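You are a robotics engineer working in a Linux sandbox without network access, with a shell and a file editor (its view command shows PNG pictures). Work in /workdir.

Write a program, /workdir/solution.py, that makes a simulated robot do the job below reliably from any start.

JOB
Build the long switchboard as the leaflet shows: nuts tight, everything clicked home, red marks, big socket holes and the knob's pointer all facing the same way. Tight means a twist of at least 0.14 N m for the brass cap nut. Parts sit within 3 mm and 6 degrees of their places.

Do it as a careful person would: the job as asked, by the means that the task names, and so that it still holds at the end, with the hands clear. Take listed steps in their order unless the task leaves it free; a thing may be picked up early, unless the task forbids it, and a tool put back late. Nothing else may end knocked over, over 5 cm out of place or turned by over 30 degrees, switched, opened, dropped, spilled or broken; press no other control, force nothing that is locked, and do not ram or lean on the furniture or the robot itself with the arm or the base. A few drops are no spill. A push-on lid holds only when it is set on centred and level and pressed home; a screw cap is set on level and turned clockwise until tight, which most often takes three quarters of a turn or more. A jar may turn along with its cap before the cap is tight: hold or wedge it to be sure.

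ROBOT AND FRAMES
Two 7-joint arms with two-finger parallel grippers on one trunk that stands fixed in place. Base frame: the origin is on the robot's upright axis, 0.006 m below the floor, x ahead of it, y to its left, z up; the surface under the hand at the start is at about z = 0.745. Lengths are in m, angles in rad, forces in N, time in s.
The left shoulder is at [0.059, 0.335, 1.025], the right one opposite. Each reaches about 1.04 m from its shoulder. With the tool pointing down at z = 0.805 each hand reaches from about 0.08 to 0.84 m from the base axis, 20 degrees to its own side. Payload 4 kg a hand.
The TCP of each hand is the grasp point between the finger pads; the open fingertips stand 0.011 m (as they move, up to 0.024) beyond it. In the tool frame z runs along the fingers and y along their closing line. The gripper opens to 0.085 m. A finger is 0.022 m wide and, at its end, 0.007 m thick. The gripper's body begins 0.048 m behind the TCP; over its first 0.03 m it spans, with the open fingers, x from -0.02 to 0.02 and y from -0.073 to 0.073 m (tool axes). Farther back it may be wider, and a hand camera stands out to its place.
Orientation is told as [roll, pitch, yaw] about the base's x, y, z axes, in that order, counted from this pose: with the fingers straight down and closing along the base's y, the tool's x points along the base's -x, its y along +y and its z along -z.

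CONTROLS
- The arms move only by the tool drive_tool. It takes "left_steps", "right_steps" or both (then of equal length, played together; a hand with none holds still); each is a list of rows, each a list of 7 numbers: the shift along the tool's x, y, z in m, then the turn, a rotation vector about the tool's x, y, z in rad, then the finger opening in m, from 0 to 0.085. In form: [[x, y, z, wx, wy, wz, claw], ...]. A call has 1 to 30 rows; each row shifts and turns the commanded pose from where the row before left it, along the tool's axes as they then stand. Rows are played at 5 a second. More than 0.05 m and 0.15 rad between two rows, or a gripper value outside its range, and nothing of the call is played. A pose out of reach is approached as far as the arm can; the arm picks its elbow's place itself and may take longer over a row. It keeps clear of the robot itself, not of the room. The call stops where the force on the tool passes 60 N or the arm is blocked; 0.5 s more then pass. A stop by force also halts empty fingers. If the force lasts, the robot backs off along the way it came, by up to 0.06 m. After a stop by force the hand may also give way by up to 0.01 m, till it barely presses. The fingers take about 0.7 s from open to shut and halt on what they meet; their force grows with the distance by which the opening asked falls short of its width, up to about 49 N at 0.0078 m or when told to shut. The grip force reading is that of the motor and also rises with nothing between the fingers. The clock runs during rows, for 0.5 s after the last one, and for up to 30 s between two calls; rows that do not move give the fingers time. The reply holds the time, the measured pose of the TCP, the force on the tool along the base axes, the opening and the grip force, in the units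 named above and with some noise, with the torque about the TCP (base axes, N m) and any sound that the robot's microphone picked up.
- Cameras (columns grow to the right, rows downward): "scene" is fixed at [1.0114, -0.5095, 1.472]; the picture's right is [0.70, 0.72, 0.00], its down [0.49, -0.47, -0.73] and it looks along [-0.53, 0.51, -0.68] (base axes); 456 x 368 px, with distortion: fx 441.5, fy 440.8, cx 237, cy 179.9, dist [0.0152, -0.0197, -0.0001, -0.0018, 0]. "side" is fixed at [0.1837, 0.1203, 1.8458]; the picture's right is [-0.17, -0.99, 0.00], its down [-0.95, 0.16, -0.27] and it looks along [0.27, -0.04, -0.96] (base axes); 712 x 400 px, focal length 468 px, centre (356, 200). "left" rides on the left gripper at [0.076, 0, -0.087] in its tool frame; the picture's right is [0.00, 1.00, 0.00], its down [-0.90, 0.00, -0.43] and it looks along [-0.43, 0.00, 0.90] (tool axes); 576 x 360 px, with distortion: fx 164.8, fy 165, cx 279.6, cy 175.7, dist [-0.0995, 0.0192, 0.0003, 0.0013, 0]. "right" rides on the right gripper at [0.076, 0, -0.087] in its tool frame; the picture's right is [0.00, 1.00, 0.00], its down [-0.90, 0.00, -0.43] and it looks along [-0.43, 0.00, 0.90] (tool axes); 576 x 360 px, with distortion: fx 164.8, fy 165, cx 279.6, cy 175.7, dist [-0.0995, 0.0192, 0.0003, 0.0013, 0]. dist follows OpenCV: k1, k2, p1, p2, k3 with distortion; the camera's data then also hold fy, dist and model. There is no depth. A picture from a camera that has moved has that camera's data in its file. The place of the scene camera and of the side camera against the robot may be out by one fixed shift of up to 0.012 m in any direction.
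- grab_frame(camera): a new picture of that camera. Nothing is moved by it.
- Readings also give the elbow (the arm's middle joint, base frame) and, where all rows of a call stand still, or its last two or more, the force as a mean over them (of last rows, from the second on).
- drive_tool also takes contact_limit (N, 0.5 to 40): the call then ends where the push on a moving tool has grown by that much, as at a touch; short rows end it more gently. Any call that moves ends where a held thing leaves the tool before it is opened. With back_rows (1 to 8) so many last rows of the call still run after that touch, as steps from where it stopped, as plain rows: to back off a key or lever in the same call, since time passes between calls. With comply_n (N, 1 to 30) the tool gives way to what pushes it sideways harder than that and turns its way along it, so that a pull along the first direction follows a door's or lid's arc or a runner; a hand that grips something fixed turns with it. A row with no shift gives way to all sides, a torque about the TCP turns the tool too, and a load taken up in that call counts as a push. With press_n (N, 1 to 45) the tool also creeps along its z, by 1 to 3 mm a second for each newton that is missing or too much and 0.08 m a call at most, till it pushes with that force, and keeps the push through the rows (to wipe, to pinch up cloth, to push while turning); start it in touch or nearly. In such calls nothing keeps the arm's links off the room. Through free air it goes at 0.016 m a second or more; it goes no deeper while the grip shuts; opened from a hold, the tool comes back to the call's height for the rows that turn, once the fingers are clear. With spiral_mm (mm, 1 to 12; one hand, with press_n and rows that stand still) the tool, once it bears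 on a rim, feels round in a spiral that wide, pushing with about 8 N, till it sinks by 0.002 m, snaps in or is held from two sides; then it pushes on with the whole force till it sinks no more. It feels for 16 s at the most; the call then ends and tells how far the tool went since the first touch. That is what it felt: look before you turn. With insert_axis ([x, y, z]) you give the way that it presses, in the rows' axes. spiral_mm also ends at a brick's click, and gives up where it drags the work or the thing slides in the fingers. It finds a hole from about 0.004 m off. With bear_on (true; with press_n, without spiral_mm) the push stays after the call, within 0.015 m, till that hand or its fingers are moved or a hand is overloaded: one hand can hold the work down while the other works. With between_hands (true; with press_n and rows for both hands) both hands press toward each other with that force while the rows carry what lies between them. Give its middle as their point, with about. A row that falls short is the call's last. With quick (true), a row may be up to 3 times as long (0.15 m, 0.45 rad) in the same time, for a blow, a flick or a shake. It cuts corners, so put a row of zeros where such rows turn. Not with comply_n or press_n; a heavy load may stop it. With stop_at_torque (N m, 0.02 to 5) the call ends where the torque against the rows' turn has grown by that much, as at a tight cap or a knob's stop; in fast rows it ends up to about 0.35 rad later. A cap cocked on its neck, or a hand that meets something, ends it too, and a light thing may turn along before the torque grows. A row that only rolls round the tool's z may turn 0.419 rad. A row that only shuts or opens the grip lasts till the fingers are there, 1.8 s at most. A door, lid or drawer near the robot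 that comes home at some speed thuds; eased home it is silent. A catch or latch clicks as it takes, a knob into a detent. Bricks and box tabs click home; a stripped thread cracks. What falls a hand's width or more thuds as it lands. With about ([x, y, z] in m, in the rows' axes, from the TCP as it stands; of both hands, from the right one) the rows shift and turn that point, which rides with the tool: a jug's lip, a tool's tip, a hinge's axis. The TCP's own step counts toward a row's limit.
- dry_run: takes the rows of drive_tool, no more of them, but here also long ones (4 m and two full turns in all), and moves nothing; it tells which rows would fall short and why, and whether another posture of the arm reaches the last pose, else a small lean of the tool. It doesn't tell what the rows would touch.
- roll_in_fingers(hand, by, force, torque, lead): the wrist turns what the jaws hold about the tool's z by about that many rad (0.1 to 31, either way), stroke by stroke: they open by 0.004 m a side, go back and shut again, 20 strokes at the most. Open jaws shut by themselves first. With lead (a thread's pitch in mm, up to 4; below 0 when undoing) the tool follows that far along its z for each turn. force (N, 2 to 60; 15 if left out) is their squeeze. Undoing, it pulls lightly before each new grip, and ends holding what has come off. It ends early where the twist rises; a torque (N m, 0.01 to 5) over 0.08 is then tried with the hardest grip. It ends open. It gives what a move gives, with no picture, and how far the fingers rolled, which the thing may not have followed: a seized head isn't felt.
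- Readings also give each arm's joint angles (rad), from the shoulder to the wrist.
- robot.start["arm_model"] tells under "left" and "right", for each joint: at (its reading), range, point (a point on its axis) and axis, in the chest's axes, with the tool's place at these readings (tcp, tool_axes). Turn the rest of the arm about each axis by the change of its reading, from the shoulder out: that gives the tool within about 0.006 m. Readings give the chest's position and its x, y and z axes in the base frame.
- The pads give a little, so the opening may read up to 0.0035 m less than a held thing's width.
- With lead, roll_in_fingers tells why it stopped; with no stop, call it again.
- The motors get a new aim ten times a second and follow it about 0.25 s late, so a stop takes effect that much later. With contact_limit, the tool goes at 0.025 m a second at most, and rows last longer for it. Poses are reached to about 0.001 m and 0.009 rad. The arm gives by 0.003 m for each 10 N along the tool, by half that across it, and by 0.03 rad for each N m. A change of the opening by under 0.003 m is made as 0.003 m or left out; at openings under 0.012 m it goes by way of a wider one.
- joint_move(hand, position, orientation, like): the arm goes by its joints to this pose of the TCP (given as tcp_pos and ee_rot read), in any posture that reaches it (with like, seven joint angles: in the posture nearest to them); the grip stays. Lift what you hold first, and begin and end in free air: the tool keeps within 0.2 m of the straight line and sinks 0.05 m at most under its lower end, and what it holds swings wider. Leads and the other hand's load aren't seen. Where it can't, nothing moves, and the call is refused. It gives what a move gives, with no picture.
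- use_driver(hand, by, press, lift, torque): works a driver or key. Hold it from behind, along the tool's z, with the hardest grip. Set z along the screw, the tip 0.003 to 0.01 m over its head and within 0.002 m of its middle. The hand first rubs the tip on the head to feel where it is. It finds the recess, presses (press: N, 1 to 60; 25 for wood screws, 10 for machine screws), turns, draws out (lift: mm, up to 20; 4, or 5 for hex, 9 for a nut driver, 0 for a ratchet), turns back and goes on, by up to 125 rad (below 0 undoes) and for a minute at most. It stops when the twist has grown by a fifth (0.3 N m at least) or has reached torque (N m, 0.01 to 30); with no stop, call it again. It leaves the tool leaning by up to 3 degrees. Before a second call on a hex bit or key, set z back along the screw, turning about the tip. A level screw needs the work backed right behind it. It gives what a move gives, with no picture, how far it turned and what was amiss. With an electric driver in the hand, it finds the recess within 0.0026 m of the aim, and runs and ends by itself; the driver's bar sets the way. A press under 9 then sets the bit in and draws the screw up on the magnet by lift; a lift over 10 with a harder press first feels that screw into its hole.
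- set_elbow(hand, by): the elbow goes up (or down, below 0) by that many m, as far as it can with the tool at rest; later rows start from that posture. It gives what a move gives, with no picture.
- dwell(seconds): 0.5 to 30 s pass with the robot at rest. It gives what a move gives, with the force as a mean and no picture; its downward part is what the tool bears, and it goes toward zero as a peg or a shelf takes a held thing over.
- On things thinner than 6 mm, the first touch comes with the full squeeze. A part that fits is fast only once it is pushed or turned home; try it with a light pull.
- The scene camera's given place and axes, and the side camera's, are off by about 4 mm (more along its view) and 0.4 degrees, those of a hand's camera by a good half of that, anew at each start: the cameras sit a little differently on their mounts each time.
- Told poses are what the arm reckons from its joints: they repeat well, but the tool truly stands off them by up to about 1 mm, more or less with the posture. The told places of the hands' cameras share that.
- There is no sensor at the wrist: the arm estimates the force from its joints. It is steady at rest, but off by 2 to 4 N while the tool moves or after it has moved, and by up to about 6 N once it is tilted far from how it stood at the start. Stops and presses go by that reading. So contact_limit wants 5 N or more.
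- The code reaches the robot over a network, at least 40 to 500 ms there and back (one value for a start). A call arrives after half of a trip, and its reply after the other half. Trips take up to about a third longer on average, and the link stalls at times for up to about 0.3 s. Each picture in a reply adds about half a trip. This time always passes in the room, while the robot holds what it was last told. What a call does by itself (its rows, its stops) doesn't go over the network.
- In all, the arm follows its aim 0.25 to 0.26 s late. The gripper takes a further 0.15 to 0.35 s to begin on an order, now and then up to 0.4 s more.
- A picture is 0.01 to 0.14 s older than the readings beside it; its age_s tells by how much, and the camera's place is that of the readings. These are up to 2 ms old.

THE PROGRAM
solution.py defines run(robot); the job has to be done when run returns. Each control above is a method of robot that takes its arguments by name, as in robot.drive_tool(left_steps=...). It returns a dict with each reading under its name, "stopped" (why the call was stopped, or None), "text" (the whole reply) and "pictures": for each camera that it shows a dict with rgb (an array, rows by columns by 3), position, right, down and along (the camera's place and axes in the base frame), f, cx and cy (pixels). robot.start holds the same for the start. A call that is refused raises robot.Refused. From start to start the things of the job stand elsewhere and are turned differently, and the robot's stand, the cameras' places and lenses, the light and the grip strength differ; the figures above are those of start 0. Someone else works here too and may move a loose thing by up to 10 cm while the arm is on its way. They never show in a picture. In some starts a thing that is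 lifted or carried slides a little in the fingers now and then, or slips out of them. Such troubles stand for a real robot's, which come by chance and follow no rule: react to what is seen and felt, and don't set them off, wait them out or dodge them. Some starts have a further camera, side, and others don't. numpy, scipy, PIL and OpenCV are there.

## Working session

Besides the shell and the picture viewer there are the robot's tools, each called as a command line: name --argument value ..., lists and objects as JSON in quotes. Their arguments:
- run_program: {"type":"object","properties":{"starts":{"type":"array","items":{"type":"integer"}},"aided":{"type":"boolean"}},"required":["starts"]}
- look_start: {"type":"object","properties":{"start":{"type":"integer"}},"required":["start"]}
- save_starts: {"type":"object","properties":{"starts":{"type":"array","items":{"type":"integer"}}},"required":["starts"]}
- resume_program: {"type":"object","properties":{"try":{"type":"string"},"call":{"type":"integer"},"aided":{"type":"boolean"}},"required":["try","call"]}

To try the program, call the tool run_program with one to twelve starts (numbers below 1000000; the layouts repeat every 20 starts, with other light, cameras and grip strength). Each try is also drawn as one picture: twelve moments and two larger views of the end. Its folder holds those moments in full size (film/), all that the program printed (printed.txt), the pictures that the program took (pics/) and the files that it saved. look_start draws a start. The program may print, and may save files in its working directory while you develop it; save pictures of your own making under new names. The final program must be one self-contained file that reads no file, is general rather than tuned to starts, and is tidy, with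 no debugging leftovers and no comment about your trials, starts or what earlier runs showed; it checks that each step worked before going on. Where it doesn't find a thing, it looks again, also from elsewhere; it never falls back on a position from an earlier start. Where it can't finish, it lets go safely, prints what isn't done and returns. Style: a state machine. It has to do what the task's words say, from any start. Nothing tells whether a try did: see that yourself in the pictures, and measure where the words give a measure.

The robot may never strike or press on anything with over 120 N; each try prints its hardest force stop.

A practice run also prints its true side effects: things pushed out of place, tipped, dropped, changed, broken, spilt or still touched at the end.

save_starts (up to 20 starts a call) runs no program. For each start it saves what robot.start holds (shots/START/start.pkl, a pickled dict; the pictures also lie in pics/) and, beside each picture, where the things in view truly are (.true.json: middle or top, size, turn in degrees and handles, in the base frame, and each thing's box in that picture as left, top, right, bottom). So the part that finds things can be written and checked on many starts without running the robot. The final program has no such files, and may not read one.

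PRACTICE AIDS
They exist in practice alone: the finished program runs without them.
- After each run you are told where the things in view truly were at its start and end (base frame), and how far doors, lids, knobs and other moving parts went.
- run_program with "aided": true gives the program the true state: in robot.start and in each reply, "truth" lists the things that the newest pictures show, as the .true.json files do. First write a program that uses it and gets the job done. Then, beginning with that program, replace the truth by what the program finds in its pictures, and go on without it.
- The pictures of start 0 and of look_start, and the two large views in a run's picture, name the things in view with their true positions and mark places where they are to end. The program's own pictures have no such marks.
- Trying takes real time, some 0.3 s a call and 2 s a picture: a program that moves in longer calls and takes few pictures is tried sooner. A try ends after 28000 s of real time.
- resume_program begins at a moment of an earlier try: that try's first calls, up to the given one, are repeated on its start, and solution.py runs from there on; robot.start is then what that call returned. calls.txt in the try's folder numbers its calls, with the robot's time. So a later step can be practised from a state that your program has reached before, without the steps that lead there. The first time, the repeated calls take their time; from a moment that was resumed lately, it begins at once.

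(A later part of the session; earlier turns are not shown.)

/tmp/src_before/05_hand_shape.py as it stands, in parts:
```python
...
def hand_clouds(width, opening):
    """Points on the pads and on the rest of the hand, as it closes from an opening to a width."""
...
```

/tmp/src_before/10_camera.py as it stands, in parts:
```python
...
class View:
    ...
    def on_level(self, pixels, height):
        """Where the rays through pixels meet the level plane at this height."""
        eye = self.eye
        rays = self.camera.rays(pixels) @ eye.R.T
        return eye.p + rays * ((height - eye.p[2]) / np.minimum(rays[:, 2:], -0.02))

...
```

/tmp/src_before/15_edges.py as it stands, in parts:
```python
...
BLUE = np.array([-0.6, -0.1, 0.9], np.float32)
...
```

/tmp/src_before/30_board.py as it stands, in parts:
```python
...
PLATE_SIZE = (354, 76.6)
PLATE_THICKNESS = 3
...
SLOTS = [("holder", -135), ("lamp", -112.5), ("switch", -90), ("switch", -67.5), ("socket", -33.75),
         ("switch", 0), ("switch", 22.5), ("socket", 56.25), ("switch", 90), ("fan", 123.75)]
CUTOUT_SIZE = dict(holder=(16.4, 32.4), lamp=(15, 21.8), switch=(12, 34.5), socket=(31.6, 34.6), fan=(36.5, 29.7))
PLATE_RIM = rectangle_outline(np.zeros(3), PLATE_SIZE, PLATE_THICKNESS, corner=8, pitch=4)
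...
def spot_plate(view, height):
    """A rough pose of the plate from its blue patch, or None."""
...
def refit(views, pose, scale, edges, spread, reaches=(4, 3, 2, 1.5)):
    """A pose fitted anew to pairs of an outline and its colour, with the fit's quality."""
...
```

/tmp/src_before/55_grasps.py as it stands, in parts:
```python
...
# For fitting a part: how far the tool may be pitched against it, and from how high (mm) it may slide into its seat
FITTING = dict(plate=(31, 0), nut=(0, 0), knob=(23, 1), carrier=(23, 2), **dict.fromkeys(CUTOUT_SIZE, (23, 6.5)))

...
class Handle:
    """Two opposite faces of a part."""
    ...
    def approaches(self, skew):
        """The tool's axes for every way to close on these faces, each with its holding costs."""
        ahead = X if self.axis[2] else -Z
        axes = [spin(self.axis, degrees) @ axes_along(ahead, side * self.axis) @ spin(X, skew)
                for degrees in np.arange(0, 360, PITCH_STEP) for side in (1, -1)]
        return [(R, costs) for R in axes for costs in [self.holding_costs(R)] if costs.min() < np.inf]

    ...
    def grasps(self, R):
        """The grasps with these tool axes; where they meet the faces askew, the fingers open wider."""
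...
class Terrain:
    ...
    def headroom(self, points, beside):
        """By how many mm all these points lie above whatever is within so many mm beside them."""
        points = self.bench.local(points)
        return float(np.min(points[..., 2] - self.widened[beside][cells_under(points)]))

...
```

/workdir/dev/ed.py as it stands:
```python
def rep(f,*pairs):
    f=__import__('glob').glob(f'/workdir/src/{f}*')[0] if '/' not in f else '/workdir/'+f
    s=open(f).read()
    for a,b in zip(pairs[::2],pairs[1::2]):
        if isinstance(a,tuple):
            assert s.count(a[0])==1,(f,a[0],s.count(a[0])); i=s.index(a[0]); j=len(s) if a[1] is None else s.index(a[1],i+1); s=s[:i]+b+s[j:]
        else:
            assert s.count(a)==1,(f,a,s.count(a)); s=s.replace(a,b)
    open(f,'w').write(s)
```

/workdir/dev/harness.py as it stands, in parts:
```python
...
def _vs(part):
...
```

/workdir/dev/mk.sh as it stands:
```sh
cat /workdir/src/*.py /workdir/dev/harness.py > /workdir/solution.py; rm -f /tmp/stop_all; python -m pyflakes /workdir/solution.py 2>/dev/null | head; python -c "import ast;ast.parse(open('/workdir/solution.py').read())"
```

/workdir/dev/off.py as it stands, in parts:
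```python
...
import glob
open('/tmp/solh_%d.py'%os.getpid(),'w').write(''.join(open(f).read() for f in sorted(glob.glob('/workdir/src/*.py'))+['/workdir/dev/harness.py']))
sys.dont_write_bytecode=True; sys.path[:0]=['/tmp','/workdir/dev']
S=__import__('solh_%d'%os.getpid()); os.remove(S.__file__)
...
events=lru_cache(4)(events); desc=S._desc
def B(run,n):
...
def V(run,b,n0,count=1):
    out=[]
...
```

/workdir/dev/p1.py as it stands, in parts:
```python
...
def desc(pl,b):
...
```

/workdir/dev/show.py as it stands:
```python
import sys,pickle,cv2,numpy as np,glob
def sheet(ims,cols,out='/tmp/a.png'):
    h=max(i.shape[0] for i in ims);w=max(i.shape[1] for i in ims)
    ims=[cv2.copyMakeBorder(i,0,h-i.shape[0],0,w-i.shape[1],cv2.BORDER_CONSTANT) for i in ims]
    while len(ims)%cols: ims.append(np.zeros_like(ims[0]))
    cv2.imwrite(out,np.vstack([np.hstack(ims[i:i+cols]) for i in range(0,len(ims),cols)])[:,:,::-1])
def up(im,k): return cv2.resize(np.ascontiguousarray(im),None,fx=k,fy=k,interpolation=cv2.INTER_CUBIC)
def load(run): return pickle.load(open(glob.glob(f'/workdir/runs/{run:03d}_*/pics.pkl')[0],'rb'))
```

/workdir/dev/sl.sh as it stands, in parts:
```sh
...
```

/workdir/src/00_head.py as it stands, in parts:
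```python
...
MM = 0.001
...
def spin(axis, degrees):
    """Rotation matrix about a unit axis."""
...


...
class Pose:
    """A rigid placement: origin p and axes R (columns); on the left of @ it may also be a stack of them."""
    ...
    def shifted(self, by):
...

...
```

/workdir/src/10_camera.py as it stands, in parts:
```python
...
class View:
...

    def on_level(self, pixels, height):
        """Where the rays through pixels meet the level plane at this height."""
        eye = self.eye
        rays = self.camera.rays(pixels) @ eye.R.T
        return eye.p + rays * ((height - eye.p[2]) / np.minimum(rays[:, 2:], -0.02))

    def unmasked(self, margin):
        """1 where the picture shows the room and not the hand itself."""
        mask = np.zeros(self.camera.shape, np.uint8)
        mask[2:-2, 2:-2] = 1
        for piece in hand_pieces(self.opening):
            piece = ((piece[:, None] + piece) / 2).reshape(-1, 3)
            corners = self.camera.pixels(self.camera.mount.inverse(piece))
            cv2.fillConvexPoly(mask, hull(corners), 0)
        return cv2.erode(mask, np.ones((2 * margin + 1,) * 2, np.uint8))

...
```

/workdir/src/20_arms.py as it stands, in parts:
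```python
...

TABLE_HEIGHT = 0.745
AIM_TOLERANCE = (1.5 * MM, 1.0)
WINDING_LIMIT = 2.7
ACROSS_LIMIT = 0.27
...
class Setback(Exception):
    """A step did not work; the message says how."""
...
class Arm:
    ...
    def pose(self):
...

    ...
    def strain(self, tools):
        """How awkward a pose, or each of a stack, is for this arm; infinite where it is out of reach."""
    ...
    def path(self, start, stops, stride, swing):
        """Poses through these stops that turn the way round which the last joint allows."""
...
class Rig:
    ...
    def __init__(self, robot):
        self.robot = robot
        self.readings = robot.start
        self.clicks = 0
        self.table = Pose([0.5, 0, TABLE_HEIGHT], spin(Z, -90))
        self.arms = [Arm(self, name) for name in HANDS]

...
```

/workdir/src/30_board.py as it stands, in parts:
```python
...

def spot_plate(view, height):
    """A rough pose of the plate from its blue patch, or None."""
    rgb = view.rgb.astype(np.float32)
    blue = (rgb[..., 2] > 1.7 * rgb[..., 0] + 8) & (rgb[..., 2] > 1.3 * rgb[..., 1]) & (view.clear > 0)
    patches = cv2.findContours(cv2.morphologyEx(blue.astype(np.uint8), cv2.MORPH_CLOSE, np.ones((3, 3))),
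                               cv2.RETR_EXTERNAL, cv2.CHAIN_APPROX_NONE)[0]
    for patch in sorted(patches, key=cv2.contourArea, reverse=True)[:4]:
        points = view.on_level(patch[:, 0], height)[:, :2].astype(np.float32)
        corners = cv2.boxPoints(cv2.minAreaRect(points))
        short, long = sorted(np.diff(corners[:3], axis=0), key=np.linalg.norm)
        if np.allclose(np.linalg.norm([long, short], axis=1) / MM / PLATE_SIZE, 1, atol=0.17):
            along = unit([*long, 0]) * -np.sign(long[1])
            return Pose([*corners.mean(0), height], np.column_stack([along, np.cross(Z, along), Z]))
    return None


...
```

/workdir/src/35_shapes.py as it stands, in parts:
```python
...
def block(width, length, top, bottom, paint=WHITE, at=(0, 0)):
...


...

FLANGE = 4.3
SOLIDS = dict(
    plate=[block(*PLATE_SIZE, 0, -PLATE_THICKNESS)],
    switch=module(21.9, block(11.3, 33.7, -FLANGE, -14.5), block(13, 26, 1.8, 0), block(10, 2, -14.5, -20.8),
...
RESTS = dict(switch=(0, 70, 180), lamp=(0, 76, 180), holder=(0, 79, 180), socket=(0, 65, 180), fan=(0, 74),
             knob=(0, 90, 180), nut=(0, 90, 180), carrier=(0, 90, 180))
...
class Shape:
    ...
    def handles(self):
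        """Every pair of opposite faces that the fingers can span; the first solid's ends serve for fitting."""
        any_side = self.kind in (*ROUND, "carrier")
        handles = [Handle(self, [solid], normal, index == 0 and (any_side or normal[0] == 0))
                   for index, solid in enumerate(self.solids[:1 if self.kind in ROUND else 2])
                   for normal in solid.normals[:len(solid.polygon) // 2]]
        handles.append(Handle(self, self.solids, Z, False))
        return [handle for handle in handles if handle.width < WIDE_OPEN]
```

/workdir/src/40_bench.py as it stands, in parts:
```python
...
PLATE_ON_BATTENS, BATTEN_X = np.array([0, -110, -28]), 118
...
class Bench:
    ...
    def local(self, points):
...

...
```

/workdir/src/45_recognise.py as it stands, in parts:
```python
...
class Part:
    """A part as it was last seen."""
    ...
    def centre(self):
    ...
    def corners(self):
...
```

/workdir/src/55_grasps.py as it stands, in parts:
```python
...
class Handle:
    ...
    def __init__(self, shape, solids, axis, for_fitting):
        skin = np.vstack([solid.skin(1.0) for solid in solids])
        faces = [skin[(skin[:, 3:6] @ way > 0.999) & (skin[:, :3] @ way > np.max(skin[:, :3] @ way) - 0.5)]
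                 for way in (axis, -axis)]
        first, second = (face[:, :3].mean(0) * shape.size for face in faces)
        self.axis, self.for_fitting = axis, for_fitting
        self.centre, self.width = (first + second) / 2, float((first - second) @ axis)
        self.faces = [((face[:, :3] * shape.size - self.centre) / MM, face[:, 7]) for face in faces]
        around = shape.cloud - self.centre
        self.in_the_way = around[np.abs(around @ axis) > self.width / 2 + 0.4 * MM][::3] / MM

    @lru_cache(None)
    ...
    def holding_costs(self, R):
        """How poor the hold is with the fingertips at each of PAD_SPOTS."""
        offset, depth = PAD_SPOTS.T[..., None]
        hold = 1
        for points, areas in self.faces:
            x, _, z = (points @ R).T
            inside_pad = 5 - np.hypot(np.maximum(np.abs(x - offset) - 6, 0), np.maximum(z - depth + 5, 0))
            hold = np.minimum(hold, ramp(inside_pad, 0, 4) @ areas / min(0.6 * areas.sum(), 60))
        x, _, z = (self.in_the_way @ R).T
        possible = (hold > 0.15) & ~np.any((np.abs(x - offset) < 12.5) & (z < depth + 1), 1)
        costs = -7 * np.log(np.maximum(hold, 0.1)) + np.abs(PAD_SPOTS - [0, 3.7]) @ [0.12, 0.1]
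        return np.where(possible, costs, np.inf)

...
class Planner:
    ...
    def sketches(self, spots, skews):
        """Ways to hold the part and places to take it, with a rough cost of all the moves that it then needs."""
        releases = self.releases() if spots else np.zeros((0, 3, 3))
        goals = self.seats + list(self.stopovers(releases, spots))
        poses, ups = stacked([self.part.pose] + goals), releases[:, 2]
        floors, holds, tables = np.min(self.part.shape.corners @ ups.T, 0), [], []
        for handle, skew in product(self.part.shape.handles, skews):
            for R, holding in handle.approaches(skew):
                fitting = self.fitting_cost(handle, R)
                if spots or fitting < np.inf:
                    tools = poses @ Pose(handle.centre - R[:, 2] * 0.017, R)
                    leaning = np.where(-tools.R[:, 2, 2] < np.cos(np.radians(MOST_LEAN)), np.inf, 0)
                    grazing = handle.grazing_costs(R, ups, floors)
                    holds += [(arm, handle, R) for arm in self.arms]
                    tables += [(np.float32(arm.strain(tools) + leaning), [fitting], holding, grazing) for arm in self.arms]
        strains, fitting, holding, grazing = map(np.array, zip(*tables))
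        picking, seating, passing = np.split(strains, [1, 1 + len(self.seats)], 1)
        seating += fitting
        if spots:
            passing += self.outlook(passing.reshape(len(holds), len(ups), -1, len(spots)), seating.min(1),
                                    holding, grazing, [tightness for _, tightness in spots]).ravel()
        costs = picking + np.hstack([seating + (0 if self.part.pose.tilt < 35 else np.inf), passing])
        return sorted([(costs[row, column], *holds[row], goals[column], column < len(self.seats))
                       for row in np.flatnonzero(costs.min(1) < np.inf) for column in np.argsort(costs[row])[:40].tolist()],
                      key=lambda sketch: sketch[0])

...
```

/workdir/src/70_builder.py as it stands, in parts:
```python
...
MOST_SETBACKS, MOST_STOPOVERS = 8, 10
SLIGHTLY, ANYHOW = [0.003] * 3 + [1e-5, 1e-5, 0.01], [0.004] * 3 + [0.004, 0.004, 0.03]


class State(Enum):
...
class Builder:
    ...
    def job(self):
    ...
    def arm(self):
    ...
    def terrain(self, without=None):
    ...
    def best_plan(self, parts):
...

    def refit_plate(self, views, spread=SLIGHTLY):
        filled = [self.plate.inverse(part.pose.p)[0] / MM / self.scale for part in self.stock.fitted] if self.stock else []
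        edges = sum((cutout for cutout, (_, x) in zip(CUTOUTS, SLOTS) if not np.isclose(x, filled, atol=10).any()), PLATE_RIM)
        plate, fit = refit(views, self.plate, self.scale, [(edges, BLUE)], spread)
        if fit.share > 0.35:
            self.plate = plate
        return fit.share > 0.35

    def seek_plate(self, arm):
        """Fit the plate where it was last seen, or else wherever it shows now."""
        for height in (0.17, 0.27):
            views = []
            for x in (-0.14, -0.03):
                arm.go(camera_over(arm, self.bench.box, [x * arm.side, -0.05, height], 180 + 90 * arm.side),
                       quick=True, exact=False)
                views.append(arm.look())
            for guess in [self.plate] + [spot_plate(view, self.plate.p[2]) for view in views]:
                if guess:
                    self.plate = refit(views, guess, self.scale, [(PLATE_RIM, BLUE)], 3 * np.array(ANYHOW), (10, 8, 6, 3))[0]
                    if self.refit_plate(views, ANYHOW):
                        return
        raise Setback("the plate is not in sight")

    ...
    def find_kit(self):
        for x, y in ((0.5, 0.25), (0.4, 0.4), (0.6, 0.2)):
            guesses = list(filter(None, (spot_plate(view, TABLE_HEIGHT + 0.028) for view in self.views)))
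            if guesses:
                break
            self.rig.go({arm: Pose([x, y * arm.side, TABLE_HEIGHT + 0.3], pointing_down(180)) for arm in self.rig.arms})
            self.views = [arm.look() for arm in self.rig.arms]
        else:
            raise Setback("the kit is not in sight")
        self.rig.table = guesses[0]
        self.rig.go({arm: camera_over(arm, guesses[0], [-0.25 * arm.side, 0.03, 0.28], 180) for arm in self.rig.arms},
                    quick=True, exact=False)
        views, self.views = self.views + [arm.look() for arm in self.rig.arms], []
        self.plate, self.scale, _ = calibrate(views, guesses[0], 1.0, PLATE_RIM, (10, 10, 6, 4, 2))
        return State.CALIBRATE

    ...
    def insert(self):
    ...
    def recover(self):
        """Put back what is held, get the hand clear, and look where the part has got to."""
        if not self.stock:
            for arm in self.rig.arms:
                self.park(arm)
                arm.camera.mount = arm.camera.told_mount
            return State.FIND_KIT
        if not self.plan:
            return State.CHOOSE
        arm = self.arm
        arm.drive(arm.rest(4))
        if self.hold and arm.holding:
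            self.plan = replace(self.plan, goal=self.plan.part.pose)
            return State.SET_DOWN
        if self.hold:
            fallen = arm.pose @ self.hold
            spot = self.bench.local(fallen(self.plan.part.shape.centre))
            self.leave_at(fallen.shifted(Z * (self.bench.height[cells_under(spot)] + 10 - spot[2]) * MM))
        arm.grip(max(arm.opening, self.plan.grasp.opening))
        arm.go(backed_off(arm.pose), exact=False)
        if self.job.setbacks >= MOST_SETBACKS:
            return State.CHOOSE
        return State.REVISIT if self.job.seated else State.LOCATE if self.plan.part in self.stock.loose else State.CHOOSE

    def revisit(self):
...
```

```bash
cd /workdir && cp -r src /tmp/src_026 && cat > /tmp/e.py <<'EOF'
import sys; sys.path.insert(0,'/workdir/dev')
from ed import rep
rep('10', ('    def on_level(', '    def unmasked'), '''    def on_plane(self, pixels, plane):
        """Where the rays through pixels meet the x-y plane of a frame, in that frame."""
        eye = plane.inverse @ self.eye
        rays = self.camera.rays(pixels) @ eye.R.T
        return eye.p - rays * eye.p[2] / np.minimum(rays[:, 2:], -0.02)

''')
rep('30', '''def spot_plate(view, height):
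    """A rough pose of the plate from its blue patch, or None."""''', '''def spot_plate(view, plane):
    """A rough pose of the plate from its blue patch, or None where it cannot lie in this plane."""''',
 'view.on_level(patch[:, 0], height)', 'view.on_plane(patch[:, 0], plane)',
 '* -np.sign(long[1])', '* np.sign(long[0])',
 'return Pose([*corners.mean(0), height],', 'return plane @ Pose([*corners.mean(0), 0],')
rep('20', 'TABLE_HEIGHT = 0.745\n', 'TABLE_HEIGHT = 0.745\nTABLE_AHEAD = Pose([0.5, 0, TABLE_HEIGHT], spin(Z, -90))\n',
 'self.table = Pose([0.5, 0, TABLE_HEIGHT], spin(Z, -90))', 'self.table = TABLE_AHEAD')
rep('35', '''FLANGE = 4.3
''', '''def plate_around(x, width, length):
    """The plate with one cut-out: the two bars that bound it, then the two ends."""
    bar, ends = (PLATE_SIZE[1] - length) / 2, (PLATE_SIZE[0] - width) / 2 + np.array([x, -x])
    return ([block(width, bar, 0, -PLATE_THICKNESS, at=(x, side * (length + bar) / 2)) for side in (-1, 1)]
            + [block(end, PLATE_SIZE[1], 0, -PLATE_THICKNESS, at=(x + side * (width + end) / 2, 0))
               for side, end in zip((-1, 1), ends)])


FLANGE = 4.3
''', 'plate=[block(*PLATE_SIZE, 0, -PLATE_THICKNESS)],', 'plate=plate_around(SLOTS[4][1], *CUTOUT_SIZE["socket"]),',
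 '''        any_side = self.kind''', '''        if self.kind == "plate":
            return [Handle(self, solids, Y, True) for solids in (self.solids, self.solids[:1], self.solids[1:2])]
        any_side = self.kind''')
rep('55', '''        self.in_the_way = around[np.abs(around @ axis) > self.width / 2 + 0.4 * MM][::3] / MM
''', '''        beyond = (np.abs(around @ axis) - self.width / 2) / MM
        self.in_the_way = around[(beyond > 0.4) & (beyond < 25)][::3] / MM
        self.lopsided = 12 * (np.linalg.norm(self.centre - shape.centre) > 25 * MM)
''', '@ [0.12, 0.1]\n', '@ [0.12, 0.1] + self.lopsided\n',
 '''        costs = picking + np.hstack([seating + (0 if self.part.pose.tilt < 35 else np.inf), passing])
''', '''        upright = self.part.pose.tilt < 35 or self.part.kind not in RESTS
        costs = picking + np.hstack([seating + (0 if upright else np.inf), passing])
''')
rep('70', ('            for guess in [self.plate] + [spot', '        raise Setback("the plate is not in sight")'),
'''            guesses = [self.plate] + [spot_plate(view, plane) for view in views for plane in planes]
            fits = [refit(views, guess, self.scale, [(PLATE_RIM, BLUE)], WIDELY, (10, 8, 6, 3, 2))
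                    for guess in guesses if guess]
            if self.refit_plate(views, max(fits, key=lambda fit: fit[1].matched)[0]):
                return
''',
'''        """Fit the plate where it was last seen, or else wherever it shows now."""
''', '''        """Find the plate where it was last seen, on its battens, on the box or leaning against it."""
        planes = [self.bench.pose(*PLATE_ON_BATTENS)]
        planes += [self.bench.pose(0, -38, 2) @ Pose(R=spin(X, tilt)) for tilt in (0, 25, 35, 45, 55, 65)]
''',
'SLIGHTLY, ANYHOW = [0.003] * 3 + [1e-5, 1e-5, 0.01], [0.004] * 3 + [0.004, 0.004, 0.03]\n',
'''
# How far a pose may be off before it is fitted to pictures: shifts in m, then turns in rad
SLIGHTLY = [0.003] * 3 + [1e-5, 1e-5, 0.01]
ANYHOW = [0.004] * 3 + [0.004, 0.004, 0.03]
WIDELY = [0.012] * 3 + [0.012, 0.012, 0.09]
''',
'    def refit_plate(self, views, spread=SLIGHTLY):\n', '''    def refit_plate(self, views, guess=None):
        """Fit the plate's free edges where it was last seen, or near a new guess; tells whether they showed."""
''',
'refit(views, self.plate, self.scale, [(edges, BLUE)], spread)', 'refit(views, guess or self.plate, self.scale, [(edges, BLUE)], ANYHOW if guess else SLIGHTLY)',
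'spot_plate(view, TABLE_HEIGHT + 0.028)', 'spot_plate(view, TABLE_AHEAD.shifted(Z * 0.028))',
'''        return State.REVISIT if self.job.seated else State.LOCATE if self.plan.part in self.stock.loose else State.CHOOSE
''', '''        if self.job.seated:
            return State.REVISIT
        return State.LOCATE if self.job.kind == "plate" or self.plan.part in self.stock.loose else State.CHOOSE
''')
EOF
python /tmp/e.py && cat > dev/r12.py <<'EOF'
"""offline seek_plate + plan: r12.py run call"""
from off import *
for a in sys.argv[1:]:
    run,n=a.split(':'); n=int(n); b=B(run,n); vs=V(run,b,n,4); it=iter(vs); arm=b.arm
    arm.go=lambda *a,**k:None; arm.look=lambda:next(it); t=time.time()
    try: b.seek_plate(arm)
    except Setback as e: print(e)
    S._S=type('x',(),dict(truth=vs[1].truth))
    part=Part(b.stock.shapes['plate'],b.plate)
    print(a,'%.1fs'%(time.time()-t),b.bench.local(b.plate.p),'tilt %.1f'%b.plate.tilt,S._vs(part),'views used',4-len(list(it)))
    try: print('   ',desc(b.best_plan([part]),b.bench))
    except Setback as e: print('   ',e)
EOF
for s in 5 14 4; do sh dev/sl.sh 026_start$s | cut -c1-420; done
```

```text
 touch 0.5|touch 0.2
@3 64s CALIBRATE k0.955 missing 14 cpu 1 MB 129 
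@45 95s SURVEY k0.955 missing 0 cpu 20 MB 206 
@77 125s plate +0 [-1 -110 -29] sc0 l FIT c3 w73 d6 <[-0.1 0.1 0.1]>|!! INSERT @96 it slipped out of the fingers|!! LOCATE @100 the plate is not in sight
@100 159s plate +0 !! not found|!! LOCATE @110 the plate is not in sight
@110 168s plate +0 !! not found|!! LOCATE @120 the plate is not in sight
@120 177s plate +0 !! not found|!! LOCATE @130 the plate is not in sight
@130 186s plate +0 !! not found|!! LOCATE @140 the plate is not in sight
@140 196s plate +0 !! not found|!! LOCATE @150 the plate is not in sight
@150 206s plate +0 !! not found|!! LOCATE @160 the plate is not in sight
@160 217s plate +0 !! not found
@170 224s FINISH k0.955 missing 0 cpu 24 MB 226 ['plate +0 mm', 'nut at +163 mm', 'nut at -163 mm', 'socket at -34 mm', 'socket at +56 mm', 'switch at -90 mm', 'switch at -68 mm', 'switch at +0 mm', 'switch at +22 mm', 'switch at +90 mm', 'holder at -135 mm', 'lamp at -112 mm', 'fan at +124 mm', 'knob at +124 mm', 'carrier at -135 mm']|
 touch -0.2|touch -0.3
@3 60s CALIBRATE k0.965 missing 14 cpu 1 MB 129 
@44 86s SURVEY k0.965 missing 0 cpu 19 MB 211 
@76 112s plate +0 [-0 -111 -29] sc0 l FIT c3 w74 d6 <[0.1 -0.3 0.2]>|!! INSERT @95 it slipped out of the fingers
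@99 145s plate +0 [-0 -91 -30] sc0 l FIT c19 w74 gap3 d6 <[0.4 -0.1 -0.2]>|hold <[0.4 -1 -0.1] yaw0 tilt1>|in 1.0|
 touch -1.0|touch -0.6
@3 62s CALIBRATE k0.966 missing 14 cpu 1 MB 129 
@43 88s SURVEY k0.966 missing 0 cpu 21 MB 206 
@74 115s plate +0 [-0 -110 -30] sc0 l FIT c3 w74 d6 <[-0.1 0.3 -0.4]>|!! INSERT @93 it slipped out of the fingers|!! CHOOSE @97 there is no way to take it|!! CHOOSE @99 there is no way to take it|!! CHOOSE @101 there is no way to take it|!! CHOOSE @103 there is no way to take it|!! CHOOSE @105 there is no way to take it|!! CHOOSE @107 there is no way to take it|!! CHOOSE @109 there is no way to take it
@111 164s FINISH k0.966 missing 0 cpu 23 MB 226 ['plate +0 mm', 'nut at +163 mm', 'nut at -163 mm', 'socket at -34 mm', 'socket at +56 mm', 'switch at -90 mm', 'switch at -68 mm', 'switch at +0 mm', 'switch at +22 mm', 'switch at +90 mm', 'holder at -135 mm', 'lamp at -112 mm', 'fan at +124 mm', 'knob at +124 mm', 'carrier at -135 mm']|
```

```bash
cd /workdir/dev && python r12.py 026_start5:77 026_start5:100 026_start14:99 026_start10:80 026_start4:74 2>&1 | tail -20
```

```text
026_start5:77 0.0s [  -0.6 -110.2  -27.4] tilt 0.3 <[-0.1  0.1  0.2] yaw0 tilt0> views used 2
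    [   0. -110.  -29.] t0 sc0 l FIT c3 w73 gap5 off0 d6 th0 lean 0/0
026_start5:100 0.1s [ -0.4 -52.5 -14. ] tilt 47.1 <[-0.5  0.   0.1] yaw0 tilt49> views used 4
    there is no way to take it
026_start14:99 0.1s [  0.3 -91.7 -28.8] tilt 0.5 <[ 0.1 -0.5 -0.7] yaw-0 tilt0> views used 2
    [  1. -92. -30.] t0 sc0 l FIT c19 w74 gap3 off0 d6 th0 lean 0/0
026_start10:80 0.1s [   0.1 -109.2  -27.3] tilt 0.5 <[ -2.2  -0.6 -70.7] yaw1 tilt1> views used 4
    [   1. -109.  -29.] t1 sc0 l FIT c8 w75 gap5 off-0 d4 th15 lean 15/15
026_start4:74 0.1s [  -0.4 -110.   -28. ] tilt 0.1 <[-0.1  0.3 -0.4] yaw0 tilt0> views used 3
    [   0. -110.  -30.] t0 sc0 l FIT c3 w74 gap5 off0 d6 th0 lean 0/0
```

```bash
cd /workdir/dev && cat > r13.py <<'EOF'
from off import *
for run,n in (('026_start5',77),('026_start10',75),('026_start0',75),('026_start17',75)):
    b=B(run,n); print(run)
    P=[b.bench.pose(0,y,-28) for y in (-76,-86)]+[b.bench.pose(8,-15,3)]
    for t,floor in ((25,-31),(33,-31),(49,-45.5),(58,-45.5)):
        L=-floor/np.sin(np.radians(t)); P.append(b.bench.pose(0,-37,0)@Pose(R=spin(X,t))@Pose(np.array([0,38.3-L,3])*MM*b.scale))
    for p in P:
        part=Part(b.stock.shapes['plate'],p)
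        try: print('   ',desc(b.best_plan([part]),b.bench))
        except Setback as e:
            print('   ',round(p.tilt),e)
            if run[-1]=='5':
                te=b.terrain(part)
                for h in part.shape.handles:
                    for R,_ in h.approaches(0):
                        if R[2,2]<-0.999:
                            for g in h.grasps(R)[:12:4]:
                                T=p@g.tool; print('      ',h.centre[1].round(3),[round(float(a.strain(T)),1) for a in b.rig.arms],round(g.cost),[round(te.headroom(T(c),0 if i==0 else 3),1) for i,c in enumerate(hand_clouds(g.width,g.opening))])
EOF
python r13.py 2>&1 | head -90
```

```text
026_start5
    0 there is no way to take it
       0.0 [2.1, 1.9] 6 [-31.6, 8.2]
       0.0 [2.1, 1.9] 1 [-35.8, 4.0]
       0.0 [2.3, 1.9] 7 [-31.6, 8.2]
       0.0 [1.0, 4.4] 6 [-31.6, 8.2]
       0.0 [1.0, 4.4] 1 [-35.8, 4.0]
       0.0 [1.0, 4.5] 7 [-31.6, 8.2]
       -0.027 [1.7, 2.1] 17 [13.9, 53.0]
       -0.027 [1.7, 2.1] 12 [9.7, 48.8]
       -0.027 [0.8, 5.1] 17 [13.9, 53.0]
       -0.027 [0.8, 5.1] 12 [9.7, 48.8]
       0.027 [1.4, 2.1] 17 [-31.6, 8.2]
       0.027 [1.4, 2.1] 12 [-35.8, 4.0]
       0.027 [0.8, 4.7] 17 [-31.6, 8.2]
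       0.027 [0.8, 4.7] 12 [-35.8, 4.0]
    0 there is no way to take it
       0.0 [2.2, 1.9] 6 [-31.6, 8.2]
       0.0 [2.2, 1.9] 1 [-35.8, 4.0]
       0.0 [2.3, 1.9] 7 [-31.6, 8.2]
       0.0 [1.0, 4.5] 6 [-31.6, 8.2]
       0.0 [1.0, 4.5] 1 [-35.8, 4.0]
       0.0 [1.0, 4.6] 7 [-31.6, 8.2]
       -0.027 [1.8, 2.1] 17 [13.9, 53.7]
       -0.027 [1.8, 2.1] 12 [9.7, 49.5]
       -0.027 [0.8, 5.2] 17 [13.9, 53.7]
       -0.027 [0.8, 5.2] 12 [9.7, 49.5]
       0.027 [1.4, 2.1] 17 [-31.6, 8.2]
       0.027 [1.4, 2.1] 12 [-35.8, 4.0]
       0.027 [0.8, 4.7] 17 [-31.6, 8.2]
       0.027 [0.8, 4.7] 12 [-35.8, 4.0]
    0 there is no way to take it
       0.0 [1.9, 1.9] 6 [-0.6, 39.2]
       0.0 [1.9, 1.9] 1 [-4.8, 35.0]
       0.0 [2.0, 1.9] 7 [-0.6, 39.2]
       0.0 [1.1, 3.8] 6 [-0.6, 39.2]
       0.0 [1.1, 3.8] 1 [-4.8, 35.0]
       0.0 [1.0, 3.9] 7 [-0.6, 39.2]
       -0.027 [1.5, 2.1] 17 [-0.6, 39.2]
       -0.027 [1.5, 2.1] 12 [-4.8, 35.0]
       -0.027 [0.9, 4.5] 17 [-0.6, 39.2]
       -0.027 [0.9, 4.5] 12 [-4.8, 35.0]
       0.027 [1.1, 2.9] 17 [-0.6, 39.2]
       0.027 [1.1, 2.9] 12 [-4.8, 35.0]
       0.027 [0.9, 5.0] 17 [-0.6, 39.2]
       0.027 [0.9, 4.9] 12 [-4.8, 35.0]
    [  1. -69. -13.] t25 sc0 l FIT c17 w73 gap5 off0 d2 th0 lean 25/0
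    [  1. -53.  -9.] t33 sc0 r FIT c7 w73 gap5 off0 d6 th0 lean 33/0
    49 there is no way to take it
       0.0 [14.4, 9.9] 6 [-9.9, 1.3]
       0.0 [14.3, 9.9] 1 [-12.6, -1.5]
       0.0 [14.5, 10.0] 7 [-9.9, 1.3]
       0.0 [10.6, 14.8] 6 [-9.9, 1.3]
       0.0 [10.6, 14.8] 1 [-12.6, -1.5]
       0.0 [10.6, 14.7] 7 [-9.9, 1.3]
       -0.027 [14.2, 9.3] 17 [-9.9, 1.3]
       -0.027 [14.1, 9.4] 12 [-12.6, -1.5]
       -0.027 [10.4, inf] 17 [-9.9, 1.3]
       -0.027 [10.4, inf] 12 [-12.6, -1.5]
       0.027 [13.5, 8.8] 17 [11.9, 43.2]
       0.027 [13.5, 8.8] 12 [-6.7, 40.5]
       0.027 [10.4, 13.8] 17 [11.9, 43.2]
       0.027 [10.4, 13.8] 12 [-6.7, 40.5]
    58 there is no way to take it
       0.0 [16.2, 12.8] 6 [-11.5, -8.2]
       0.0 [16.2, 12.9] 1 [-13.7, -10.4]
       0.0 [16.4, 12.9] 7 [-11.5, -8.2]
       0.0 [12.0, 18.1] 6 [-11.5, -8.2]
       0.0 [12.0, 18.1] 1 [-13.7, -10.4]
       0.0 [12.0, 18.0] 7 [-11.5, -8.2]
       -0.027 [16.6, 12.2] 17 [-11.5, -8.2]
       -0.027 [16.5, 12.3] 12 [-13.7, -10.4]
       -0.027 [12.4, inf] 17 [-11.5, -8.2]
       -0.027 [12.3, inf] 12 [-13.7, -10.4]
       0.027 [15.5, 11.9] 17 [-1.3, 39.0]
       0.027 [15.4, 11.9] 12 [-8.9, 36.7]
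       0.027 [11.8, 17.3] 17 [-1.3, 39.0]
       0.027 [11.8, 17.3] 12 [-8.9, 36.7]
026_start10
    0 there is no way to take it
    0 there is no way to take it
    0 there is no way to take it
    [  1. -69. -13.] t25 sc0 l FIT c27 w75 gap5 off6 d2 th15 lean 29/15
    [  1. -53.  -9.] t33 sc0 l FIT c13 w75 gap5 off0 d6 th15 lean 36/15
    49 there is no way to take it
    58 there is no way to take it
026_start0
    0 there is no way to take it
    0 there is no way to take it
    0 there is no way to take it
```

```bash
cd /workdir/dev && sed -i 's/FITTING = dict(plate=(31, 0)/FITTING = dict(plate=(31, 6)/' ../src/55_grasps.py && sed -i "s/if run\[-1\]=='5'/if 0/; s/((25,-31)/((20,-8),(25,-31)/" r13.py && python r13.py 2>&1 | cut -c1-90
```

```text
026_start5
    [  1. -76. -30.] t0 sc0 l FIT c14 w20 gap5 off0 d6 th0 lean 0/0
    [  1. -86. -30.] t0 sc0 l FIT c14 w20 gap5 off0 d6 th0 lean 0/0
    0 there is no way to take it
    [  1. -24.   7.] t20 sc0 l FIT c3 w73 gap5 off0 d6 th0 lean 20/0
    [  1. -69. -13.] t25 sc0 l FIT c17 w20 gap5 off0 d6 th8 lean 26/7
    [  1. -53.  -9.] t33 sc0 r FIT c7 w73 gap5 off0 d6 th0 lean 33/0
    [  1. -53. -16.] t49 sc0 l FIT c30 w20 gap5 off0 d2 th0 lean 49/0
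    58 there is no way to take it
026_start10
    [  1. -76. -30.] t0 sc0 l FIT c16 w21 gap5 off-0 d6 th8 lean 8/8
    [  1. -86. -30.] t0 sc0 l FIT c16 w21 gap5 off-0 d6 th8 lean 8/8
    0 there is no way to take it
    [  1. -24.   7.] t20 sc0 l FIT c8 w75 gap5 off0 d6 th15 lean 25/15
    [  1. -69. -13.] t25 sc0 l FIT c17 w21 gap5 off0 d6 th0 lean 25/0
    [  1. -53.  -9.] t33 sc0 l FIT c13 w75 gap5 off0 d6 th15 lean 36/15
    [  1. -53. -16.] t49 sc0 l FIT c40 w21 gap5 off-0 d2 th15 lean 51/15
    58 there is no way to take it
026_start0
    [  1. -76. -30.] t0 sc0 l FIT c15 w21 gap5 off0 d6 th0 lean 0/0
    [  1. -86. -30.] t0 sc0 l FIT c15 w21 gap5 off0 d6 th0 lean 0/0
    0 there is no way to take it
    [  1. -24.   7.] t20 sc0 l FIT c4 w76 gap4 off0 d6 th0 lean 20/0
    [  1. -69. -13.] t25 sc0 l FIT c17 w76 gap4 off0 d2 th0 lean 25/0
    [  1. -53.  -9.] t33 sc0 l FIT c6 w76 gap4 off-0 d6 th8 lean 34/7
    [  1. -53. -16.] t49 sc0 l FIT c31 w21 gap5 off0 d2 th0 lean 49/0
    58 there is no way to take it
026_start17
    [  1. -76. -30.] t0 sc0 r FIT c14 w20 gap5 off0 d6 th0 lean 0/0
    [  1. -86. -30.] t0 sc0 r FIT c14 w20 gap5 off0 d6 th0 lean 0/0
    0 there is no way to take it
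    [  1. -24.   7.] t20 sc0 r FIT c3 w74 gap5 off0 d6 th0 lean 20/0
    [  1. -69. -13.] t25 sc0 r FIT c16 w20 gap5 off0 d6 th8 lean 26/7
    [  1. -53.  -9.] t33 sc0 r FIT c7 w74 gap5 off-0 d6 th8 lean 34/7
    [  1. -53. -16.] t49 sc0 r FIT c30 w20 gap5 off0 d2 th0 lean 49/0
    58 there is no way to take it
```

```bash
cd /workdir && sh dev/mk.sh && cat dev/cfg.json
```

```text
{"drop":{"plate":1},"until":"nut"}
```

run_program --starts '[4,0,10,17,5]' --aided true

```text
start 4: the program ran to its end; ended at 172 s after 123 calls; force stops 0; side effects: none; picture: runs/027_start4/film.png
truly, at the start (base frame, m): long cover plate middle [0.455, 0.02, 0.767], turned -94.0 degrees; brass cap nut middle [0.626, -0.321, 0.748], turned -107.0 degrees; brass cap nut middle [0.35, -0.227, 0.748], turned 144.0 degrees; clip-in socket middle [0.546, -0.209, 0.764], turned -94.0 degrees; clip-in socket middle [0.342, -0.293, 0.751], turned -92.0 degrees; clip-in switch middle [0.653, 0.306, 0.752], turned -174.0 degrees; clip-in switch middle [0.662, 0.217, 0.75], turned 148.0 degrees; clip-in switch middle [0.579, 0.283, 0.766], turned -94.0 degrees; clip-in switch middle [0.575, 0.231, 0.766], turned -94.0 degrees; clip-in switch middle [0.443, 0.307, 0.765], turned -168.0 degrees; fuse holder middle [0.503, 0.44, 0.751], turned -79.0 degrees; pilot lamp module middle [0.433, 0.464, 0.752], turned -147.0 degrees; fan speed module middle [0.492, -0.342, 0.769], turned -36.0 degrees; fuse carrier middle [0.353, -0.162, 0.748], turned 172.0 degrees; fan speed knob middle [0.635, -0.235, 0.749], turned -130.0 degrees; long varnished back box middle [0.561, 0.013, 0.781], turned -94.0 degrees
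truly, at the end (base frame, m): long cover plate middle [0.561, 0.012, 0.798], turned -94.0 degrees; brass cap nut middle [0.626, -0.321, 0.748], turned -107.0 degrees; brass cap nut middle [0.35, -0.227, 0.748], turned 144.0 degrees; clip-in socket middle [0.546, -0.209, 0.764], turned -94.0 degrees; clip-in socket middle [0.342, -0.293, 0.751], turned -92.0 degrees; clip-in switch middle [0.653, 0.306, 0.752], turned -174.0 degrees; clip-in switch middle [0.662, 0.217, 0.75], turned 148.0 degrees; clip-in switch middle [0.579, 0.283, 0.766], turned -94.0 degrees; clip-in switch middle [0.575, 0.231, 0.766], turned -94.0 degrees; clip-in switch middle [0.443, 0.307, 0.765], turned -168.0 degrees; fuse holder middle [0.503, 0.44, 0.751], turned -79.0 degrees; pilot lamp module middle [0.433, 0.464, 0.752], turned -147.0 degrees; fan speed module middle [0.492, -0.342, 0.769], turned -36.0 degrees; fuse carrier middle [0.353, -0.162, 0.748], turned 172.0 degrees; fan speed knob middle [0.635, -0.235, 0.749], turned -130.0 degrees; long varnished back box middle [0.561, 0.013, 0.781], turned -94.0 degrees
plate at +0 mm, INSERT: it slipped out of the fingers

start 0: the program ran to its end; ended at 223 s after 121 calls; force stops 0; side effects: none; picture: runs/027_start0/film.png
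truly, at the start (base frame, m): long cover plate middle [0.468, 0.011, 0.772], turned -85.0 degrees; brass cap nut middle [0.428, -0.356, 0.764], turned -80.0 degrees; brass cap nut middle [0.499, -0.259, 0.764], turned -59.0 degrees; clip-in socket middle [0.596, -0.209, 0.769], turned -85.0 degrees; clip-in socket middle [0.684, -0.247, 0.756], turned -88.0 degrees; clip-in switch middle [0.643, 0.302, 0.757], turned 118.0 degrees; clip-in switch middle [0.633, 0.397, 0.757], turned -106.0 degrees; clip-in switch middle [0.553, 0.297, 0.771], turned -85.0 degrees; clip-in switch middle [0.558, 0.244, 0.771], turned -85.0 degrees; clip-in switch middle [0.38, 0.179, 0.769], turned -159.0 degrees; fuse holder middle [0.42, 0.473, 0.756], turned 136.0 degrees; pilot lamp module middle [0.486, 0.415, 0.769], turned 87.0 degrees; fan speed module middle [0.487, -0.426, 0.768], turned -84.0 degrees; fuse carrier middle [0.367, 0.062, 0.756], turned -160.0 degrees; fan speed knob middle [0.385, -0.267, 0.753], turned 111.0 degrees; long varnished back box middle [0.577, 0.02, 0.786], turned -85.0 degrees
truly, at the end (base frame, m): long cover plate middle [0.577, 0.019, 0.804], turned -85.0 degrees; brass cap nut middle [0.428, -0.356, 0.764], turned -80.0 degrees; brass cap nut middle [0.499, -0.259, 0.764], turned -59.0 degrees; clip-in socket middle [0.596, -0.209, 0.769], turned -85.0 degrees; clip-in socket middle [0.684, -0.247, 0.756], turned -88.0 degrees; clip-in switch middle [0.643, 0.302, 0.757], turned 118.0 degrees; clip-in switch middle [0.633, 0.397, 0.757], turned -106.0 degrees; clip-in switch middle [0.553, 0.297, 0.771], turned -85.0 degrees; clip-in switch middle [0.558, 0.244, 0.771], turned -85.0 degrees; clip-in switch middle [0.38, 0.179,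 0.769], turned -159.0 degrees; fuse holder middle [0.42, 0.473, 0.756], turned 136.0 degrees; pilot lamp module middle [0.486, 0.415, 0.769], turned 87.0 degrees; fan speed module middle [0.487, -0.426, 0.768], turned -84.0 degrees; fuse carrier middle [0.367, 0.062, 0.756], turned -159.0 degrees; fan speed knob middle [0.385, -0.267, 0.753], turned 111.0 degrees; long varnished back box middle [0.577, 0.02, 0.786], turned -85.0 degrees
plate at +0 mm, INSERT: it slipped out of the fingers

start 10: the program ran to its end; ended at 188 s after 119 calls; force stops 0; side effects: none; picture: runs/027_start10/film.png
truly, at the start (base frame, m): long cover plate middle [0.609, 0.005, 0.761], turned -84.0 degrees; brass cap nut middle [0.614, -0.32, 0.753], turned -50.0 degrees; brass cap nut middle [0.543, -0.364, 0.741], turned -165.0 degrees; clip-in socket middle [0.739, -0.21, 0.758], turned -84.0 degrees; clip-in socket middle [0.841, -0.346, 0.745], turned 35.0 degrees; clip-in switch middle [0.772, 0.363, 0.754], turned 95.0 degrees; clip-in switch middle [0.683, 0.364, 0.759], turned 99.0 degrees; clip-in switch middle [0.775, 0.225, 0.746], turned -158.0 degrees; clip-in switch middle [0.692, 0.271, 0.759], turned -105.0 degrees; clip-in switch middle [0.581, 0.327, 0.759], turned -41.0 degrees; fuse holder middle [0.671, 0.472, 0.745], turned -11.0 degrees; pilot lamp module middle [0.754, 0.445, 0.746], turned 76.0 degrees; fan speed module middle [0.753, -0.36, 0.764], turned -84.0 degrees; fuse carrier middle [0.515, -0.009, 0.741], turned 158.0 degrees; fan speed knob middle [0.653, -0.399, 0.754], turned 71.0 degrees; switchboard kit board middle [0.657, 0.009, 0.749], turned -84.0 degrees
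truly, at the end (base frame, m): long cover plate middle [0.717, 0.015, 0.792], turned -84.0 degrees; brass cap nut middle [0.614, -0.32, 0.753], turned -50.0 degrees; brass cap nut middle [0.543, -0.364, 0.741], turned -165.0 degrees; clip-in socket middle [0.739, -0.21, 0.758], turned -84.0 degrees; clip-in socket middle [0.841, -0.346, 0.745], turned 35.0 degrees; clip-in switch middle [0.772, 0.363, 0.754], turned 95.0 degrees; clip-in switch middle [0.683, 0.364, 0.759], turned 99.0 degrees; clip-in switch middle [0.775, 0.225, 0.746], turned -158.0 degrees; clip-in switch middle [0.692, 0.271, 0.759], turned -105.0 degrees; clip-in switch middle [0.581, 0.327, 0.759], turned -41.0 degrees; fuse holder middle [0.671, 0.472, 0.745], turned -11.0 degrees; pilot lamp module middle [0.754, 0.445, 0.746], turned 76.0 degrees; fan speed module middle [0.753, -0.36, 0.764], turned -84.0 degrees; fuse carrier middle [0.515, -0.009, 0.741], turned 158.0 degrees; fan speed knob middle [0.653, -0.399, 0.754], turned 71.0 degrees; long varnished back box middle [0.717, 0.015, 0.775], turned -84.0 degrees
plate at +0 mm, INSERT: it slipped out of the fingers

start 17: the program ran to its end; ended at 286 s after 192 calls; force stops 0; side effects: none; picture: runs/027_start17/film.png
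truly, at the start (base frame, m): long cover plate middle [0.468, -0.098, 0.77], turned -94.0 degrees; brass cap nut middle [0.473, -0.519, 0.75], turned 110.0 degrees; brass cap nut middle [0.394, -0.409, 0.762], turned 53.0 degrees; clip-in socket middle [0.559, -0.328, 0.767], turned -94.0 degrees; clip-in socket middle [0.446, -0.335, 0.765], turned -29.0 degrees; clip-in switch middle [0.59, 0.131, 0.768], turned 52.0 degrees; clip-in switch middle [0.679, 0.261, 0.755], turned 120.0 degrees; clip-in switch middle [0.673, 0.186, 0.755], turned 41.0 degrees; clip-in switch middle [0.652, -0.102, 0.755], turned -149.0 degrees; clip-in switch middle [0.485, 0.328, 0.755], turned 81.0 degrees; fuse holder middle [0.405, 0.34, 0.753], turned -161.0 degrees; pilot lamp module middle [0.599, 0.333, 0.755], turned -63.0 degrees; fan speed module middle [0.55, -0.475, 0.773], turned -94.0 degrees; fuse carrier middle [0.586, -0.542, 0.75], turned 58.0 degrees; fan speed knob middle [0.655, -0.35, 0.751], turned -83.0 degrees; long varnished back box middle [0.574, -0.105, 0.784], turned -94.0 degrees
truly, at the end (base frame, m): long cover plate middle [0.574, -0.104, 0.8], turned -94.0 degrees; brass cap nut middle [0.473, -0.519, 0.75], turned 110.0 degrees; brass cap nut middle [0.394, -0.409, 0.762], turned 53.0 degrees; clip-in socket middle [0.559, -0.328, 0.767], turned -94.0 degrees; clip-in socket middle [0.446, -0.335, 0.765], turned -29.0 degrees; clip-in switch middle [0.59, 0.131, 0.768], turned 52.0 degrees; clip-in switch middle [0.679, 0.261, 0.755], turned 120.0 degrees; clip-in switch middle [0.673, 0.186, 0.755], turned 41.0 degrees; clip-in switch middle [0.652, -0.102, 0.755], turned -149.0 degrees; clip-in switch middle [0.485, 0.328, 0.755], turned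 81.0 degrees; fuse holder middle [0.405, 0.34, 0.753], turned -161.0 degrees; pilot lamp module middle [0.599, 0.333, 0.755], turned -63.0 degrees; fan speed module middle [0.55, -0.475, 0.773], turned -94.0 degrees; fuse carrier middle [0.586, -0.542, 0.75], turned 58.0 degrees; fan speed knob middle [0.655, -0.35, 0.751], turned -83.0 degrees; long varnished back box middle [0.574, -0.105, 0.784], turned -94.0 degrees
plate at +0 mm, INSERT: it slipped out of the fingers
plate at +0 mm, PICK: the fingers met something on their way in
plate at +0 mm, PICK: the fingers met something on their way in
plate at +0 mm, FASTEN: it does not lie flat on the box
plate at +0 mm, FASTEN: it does not lie flat on the box

start 5: the program ran to its end; ended at 187 s after 127 calls; force stops 0; side effects: none; picture: runs/027_start5/film.png
truly, at the start (base frame, m): long cover plate middle [0.465, 0.073, 0.775], turned -89.0 degrees; brass cap nut middle [0.671, -0.202, 0.755], turned -59.0 degrees; brass cap nut middle [0.574, -0.231, 0.767], turned 4.0 degrees; clip-in socket middle [0.623, -0.143, 0.771], turned -105.0 degrees; clip-in socket middle [0.628, -0.345, 0.759], turned 102.0 degrees; clip-in switch middle [0.563, 0.446, 0.773], turned -89.0 degrees; clip-in switch middle [0.564, 0.395, 0.773], turned 91.0 degrees; clip-in switch middle [0.645, 0.446, 0.76], turned -151.0 degrees; clip-in switch middle [0.619, 0.348, 0.771], turned -119.0 degrees; clip-in switch middle [0.42, 0.379, 0.771], turned -3.0 degrees; fuse holder middle [0.343, 0.222, 0.759], turned 2.0 degrees; pilot lamp module middle [0.452, 0.53, 0.76], turned 11.0 degrees; fan speed module middle [0.452, -0.324, 0.776], turned -27.0 degrees; fuse carrier middle [0.398, -0.149,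 0.767], turned -131.0 degrees; fan speed knob middle [0.381, -0.193, 0.761], turned 83.0 degrees; switchboard kit board middle [0.512, 0.074, 0.763], turned -89.0 degrees
truly, at the end (base frame, m): long cover plate middle [0.571, 0.076, 0.805], turned -89.0 degrees; brass cap nut middle [0.671, -0.202, 0.755], turned -59.0 degrees; brass cap nut middle [0.574, -0.231, 0.767], turned 4.0 degrees; clip-in socket middle [0.623, -0.143, 0.771], turned -105.0 degrees; clip-in socket middle [0.628, -0.345, 0.759], turned 102.0 degrees; clip-in switch middle [0.563, 0.446, 0.773], turned -89.0 degrees; clip-in switch middle [0.564, 0.395, 0.773], turned 91.0 degrees; clip-in switch middle [0.645, 0.446, 0.76], turned -151.0 degrees; clip-in switch middle [0.619, 0.348, 0.771], turned -119.0 degrees; clip-in switch middle [0.42, 0.379, 0.771], turned -3.0 degrees; fuse holder middle [0.343, 0.222, 0.759], turned 2.0 degrees; pilot lamp module middle [0.452, 0.53, 0.76], turned 11.0 degrees; fan speed module middle [0.452, -0.324, 0.776], turned -27.0 degrees; fuse carrier middle [0.398, -0.149, 0.767], turned -129.0 degrees; fan speed knob middle [0.381, -0.193, 0.761], turned 83.0 degrees; long varnished back box middle [0.571, 0.076, 0.788], turned -89.0 degrees
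plate at +0 mm, INSERT: it slipped out of the fingers
```

```bash
cd /workdir && for s in 4 0 10 17 5; do sh dev/sl.sh 027_start$s | tail -n +5 | cut -c1-330; done
```

```text
@98 143s plate +0 [0 -81 -30] sc0 l FIT c15 w20 d6 <[-0.1 0.3 -0.6]>|hold <[-0.5 0.2 -1.1]>|in 1.1|
@96 183s plate +0 [1 -75 -29] t1 sc0 l FIT c15 w21 d6 lean 1/0 <[1.2 -1 0.4]>|hold <[1.2 -0.9 -0.1] yaw-1 tilt1>|in 1.0|
@93 154s plate +0 [6 -80 -28] sc0 l FIT c16 w21 d6 th8 lean 8/8 <[0.2 0 -0.5] yaw1>|hold <[0.3 0.4 -0.8]>|in 1.8|
@99 160s plate +0 [25 -92 -30] sc0 r FIT c14 w20 d6 <[-0 -23.1 1.4] yaw0 tilt180>|!! PICK @103 the fingers met something on their way in
@110 178s plate +0 [31 -92 -30] sc0 l FIT c16 w20 d6 <[-0.3 -28.8 1] yaw0 tilt180>|!! PICK @114 the fingers met something on their way in
@125 203s plate +0 [24 -92 -31] t1 sc0 r FIT c14 w74 gap3 d6 th8 lean 8/8 <[-0.5 -22 0.6] yaw0 tilt180>|hold <[-0.4 -23.3 1.2] yaw0 tilt179>|in 1.5|!! FASTEN @149 it does not lie flat on the box|!! FASTEN @161 it does not lie flat on the box
@167 254s plate +0 [-24 -0 3] t1 sc0 r FIT c10 w74 d6 lean 1/0 <[1 0 0.5] yaw0 tilt180>|hold <[0.2 -0.5 0.2] yaw0 tilt180>|in 1.2|
@98 155s plate +0 [3 -81 -29] sc0 l FIT c14 w20 d6 <[-0.2 0.5 0.2] yaw-1>|hold <[-0.3 -0.1 -0.1]>|in 0.7|
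```

```bash
cd /workdir/dev && cat > /tmp/v.py <<'EOF'
import sys; sys.path.insert(0,'/workdir/dev')
from off import *
run='027_start17'; b=B(run,99)
E=[e['n'] for e in events(run) if e['e']=='view']; print(E[-22:])
a=V(run,b,75,1)[0]; c=V(run,b,99,1)[0]; d=V(run,b,110,4)
print(a.n,c.n)
im=np.vstack([np.hstack([a.rgb,c.rgb]),np.hstack([d[1].rgb,d[2].rgb])])
cv2.imwrite('/tmp/a.png',im[...,::-1])
EOF
python /tmp/v.py
```

```text
[76, 81, 83, 95, 101, 103, 112, 114, 127, 129, 144, 151, 153, 157, 159, 163, 165, 169, 171, 183, 190, 192]
76 101
```

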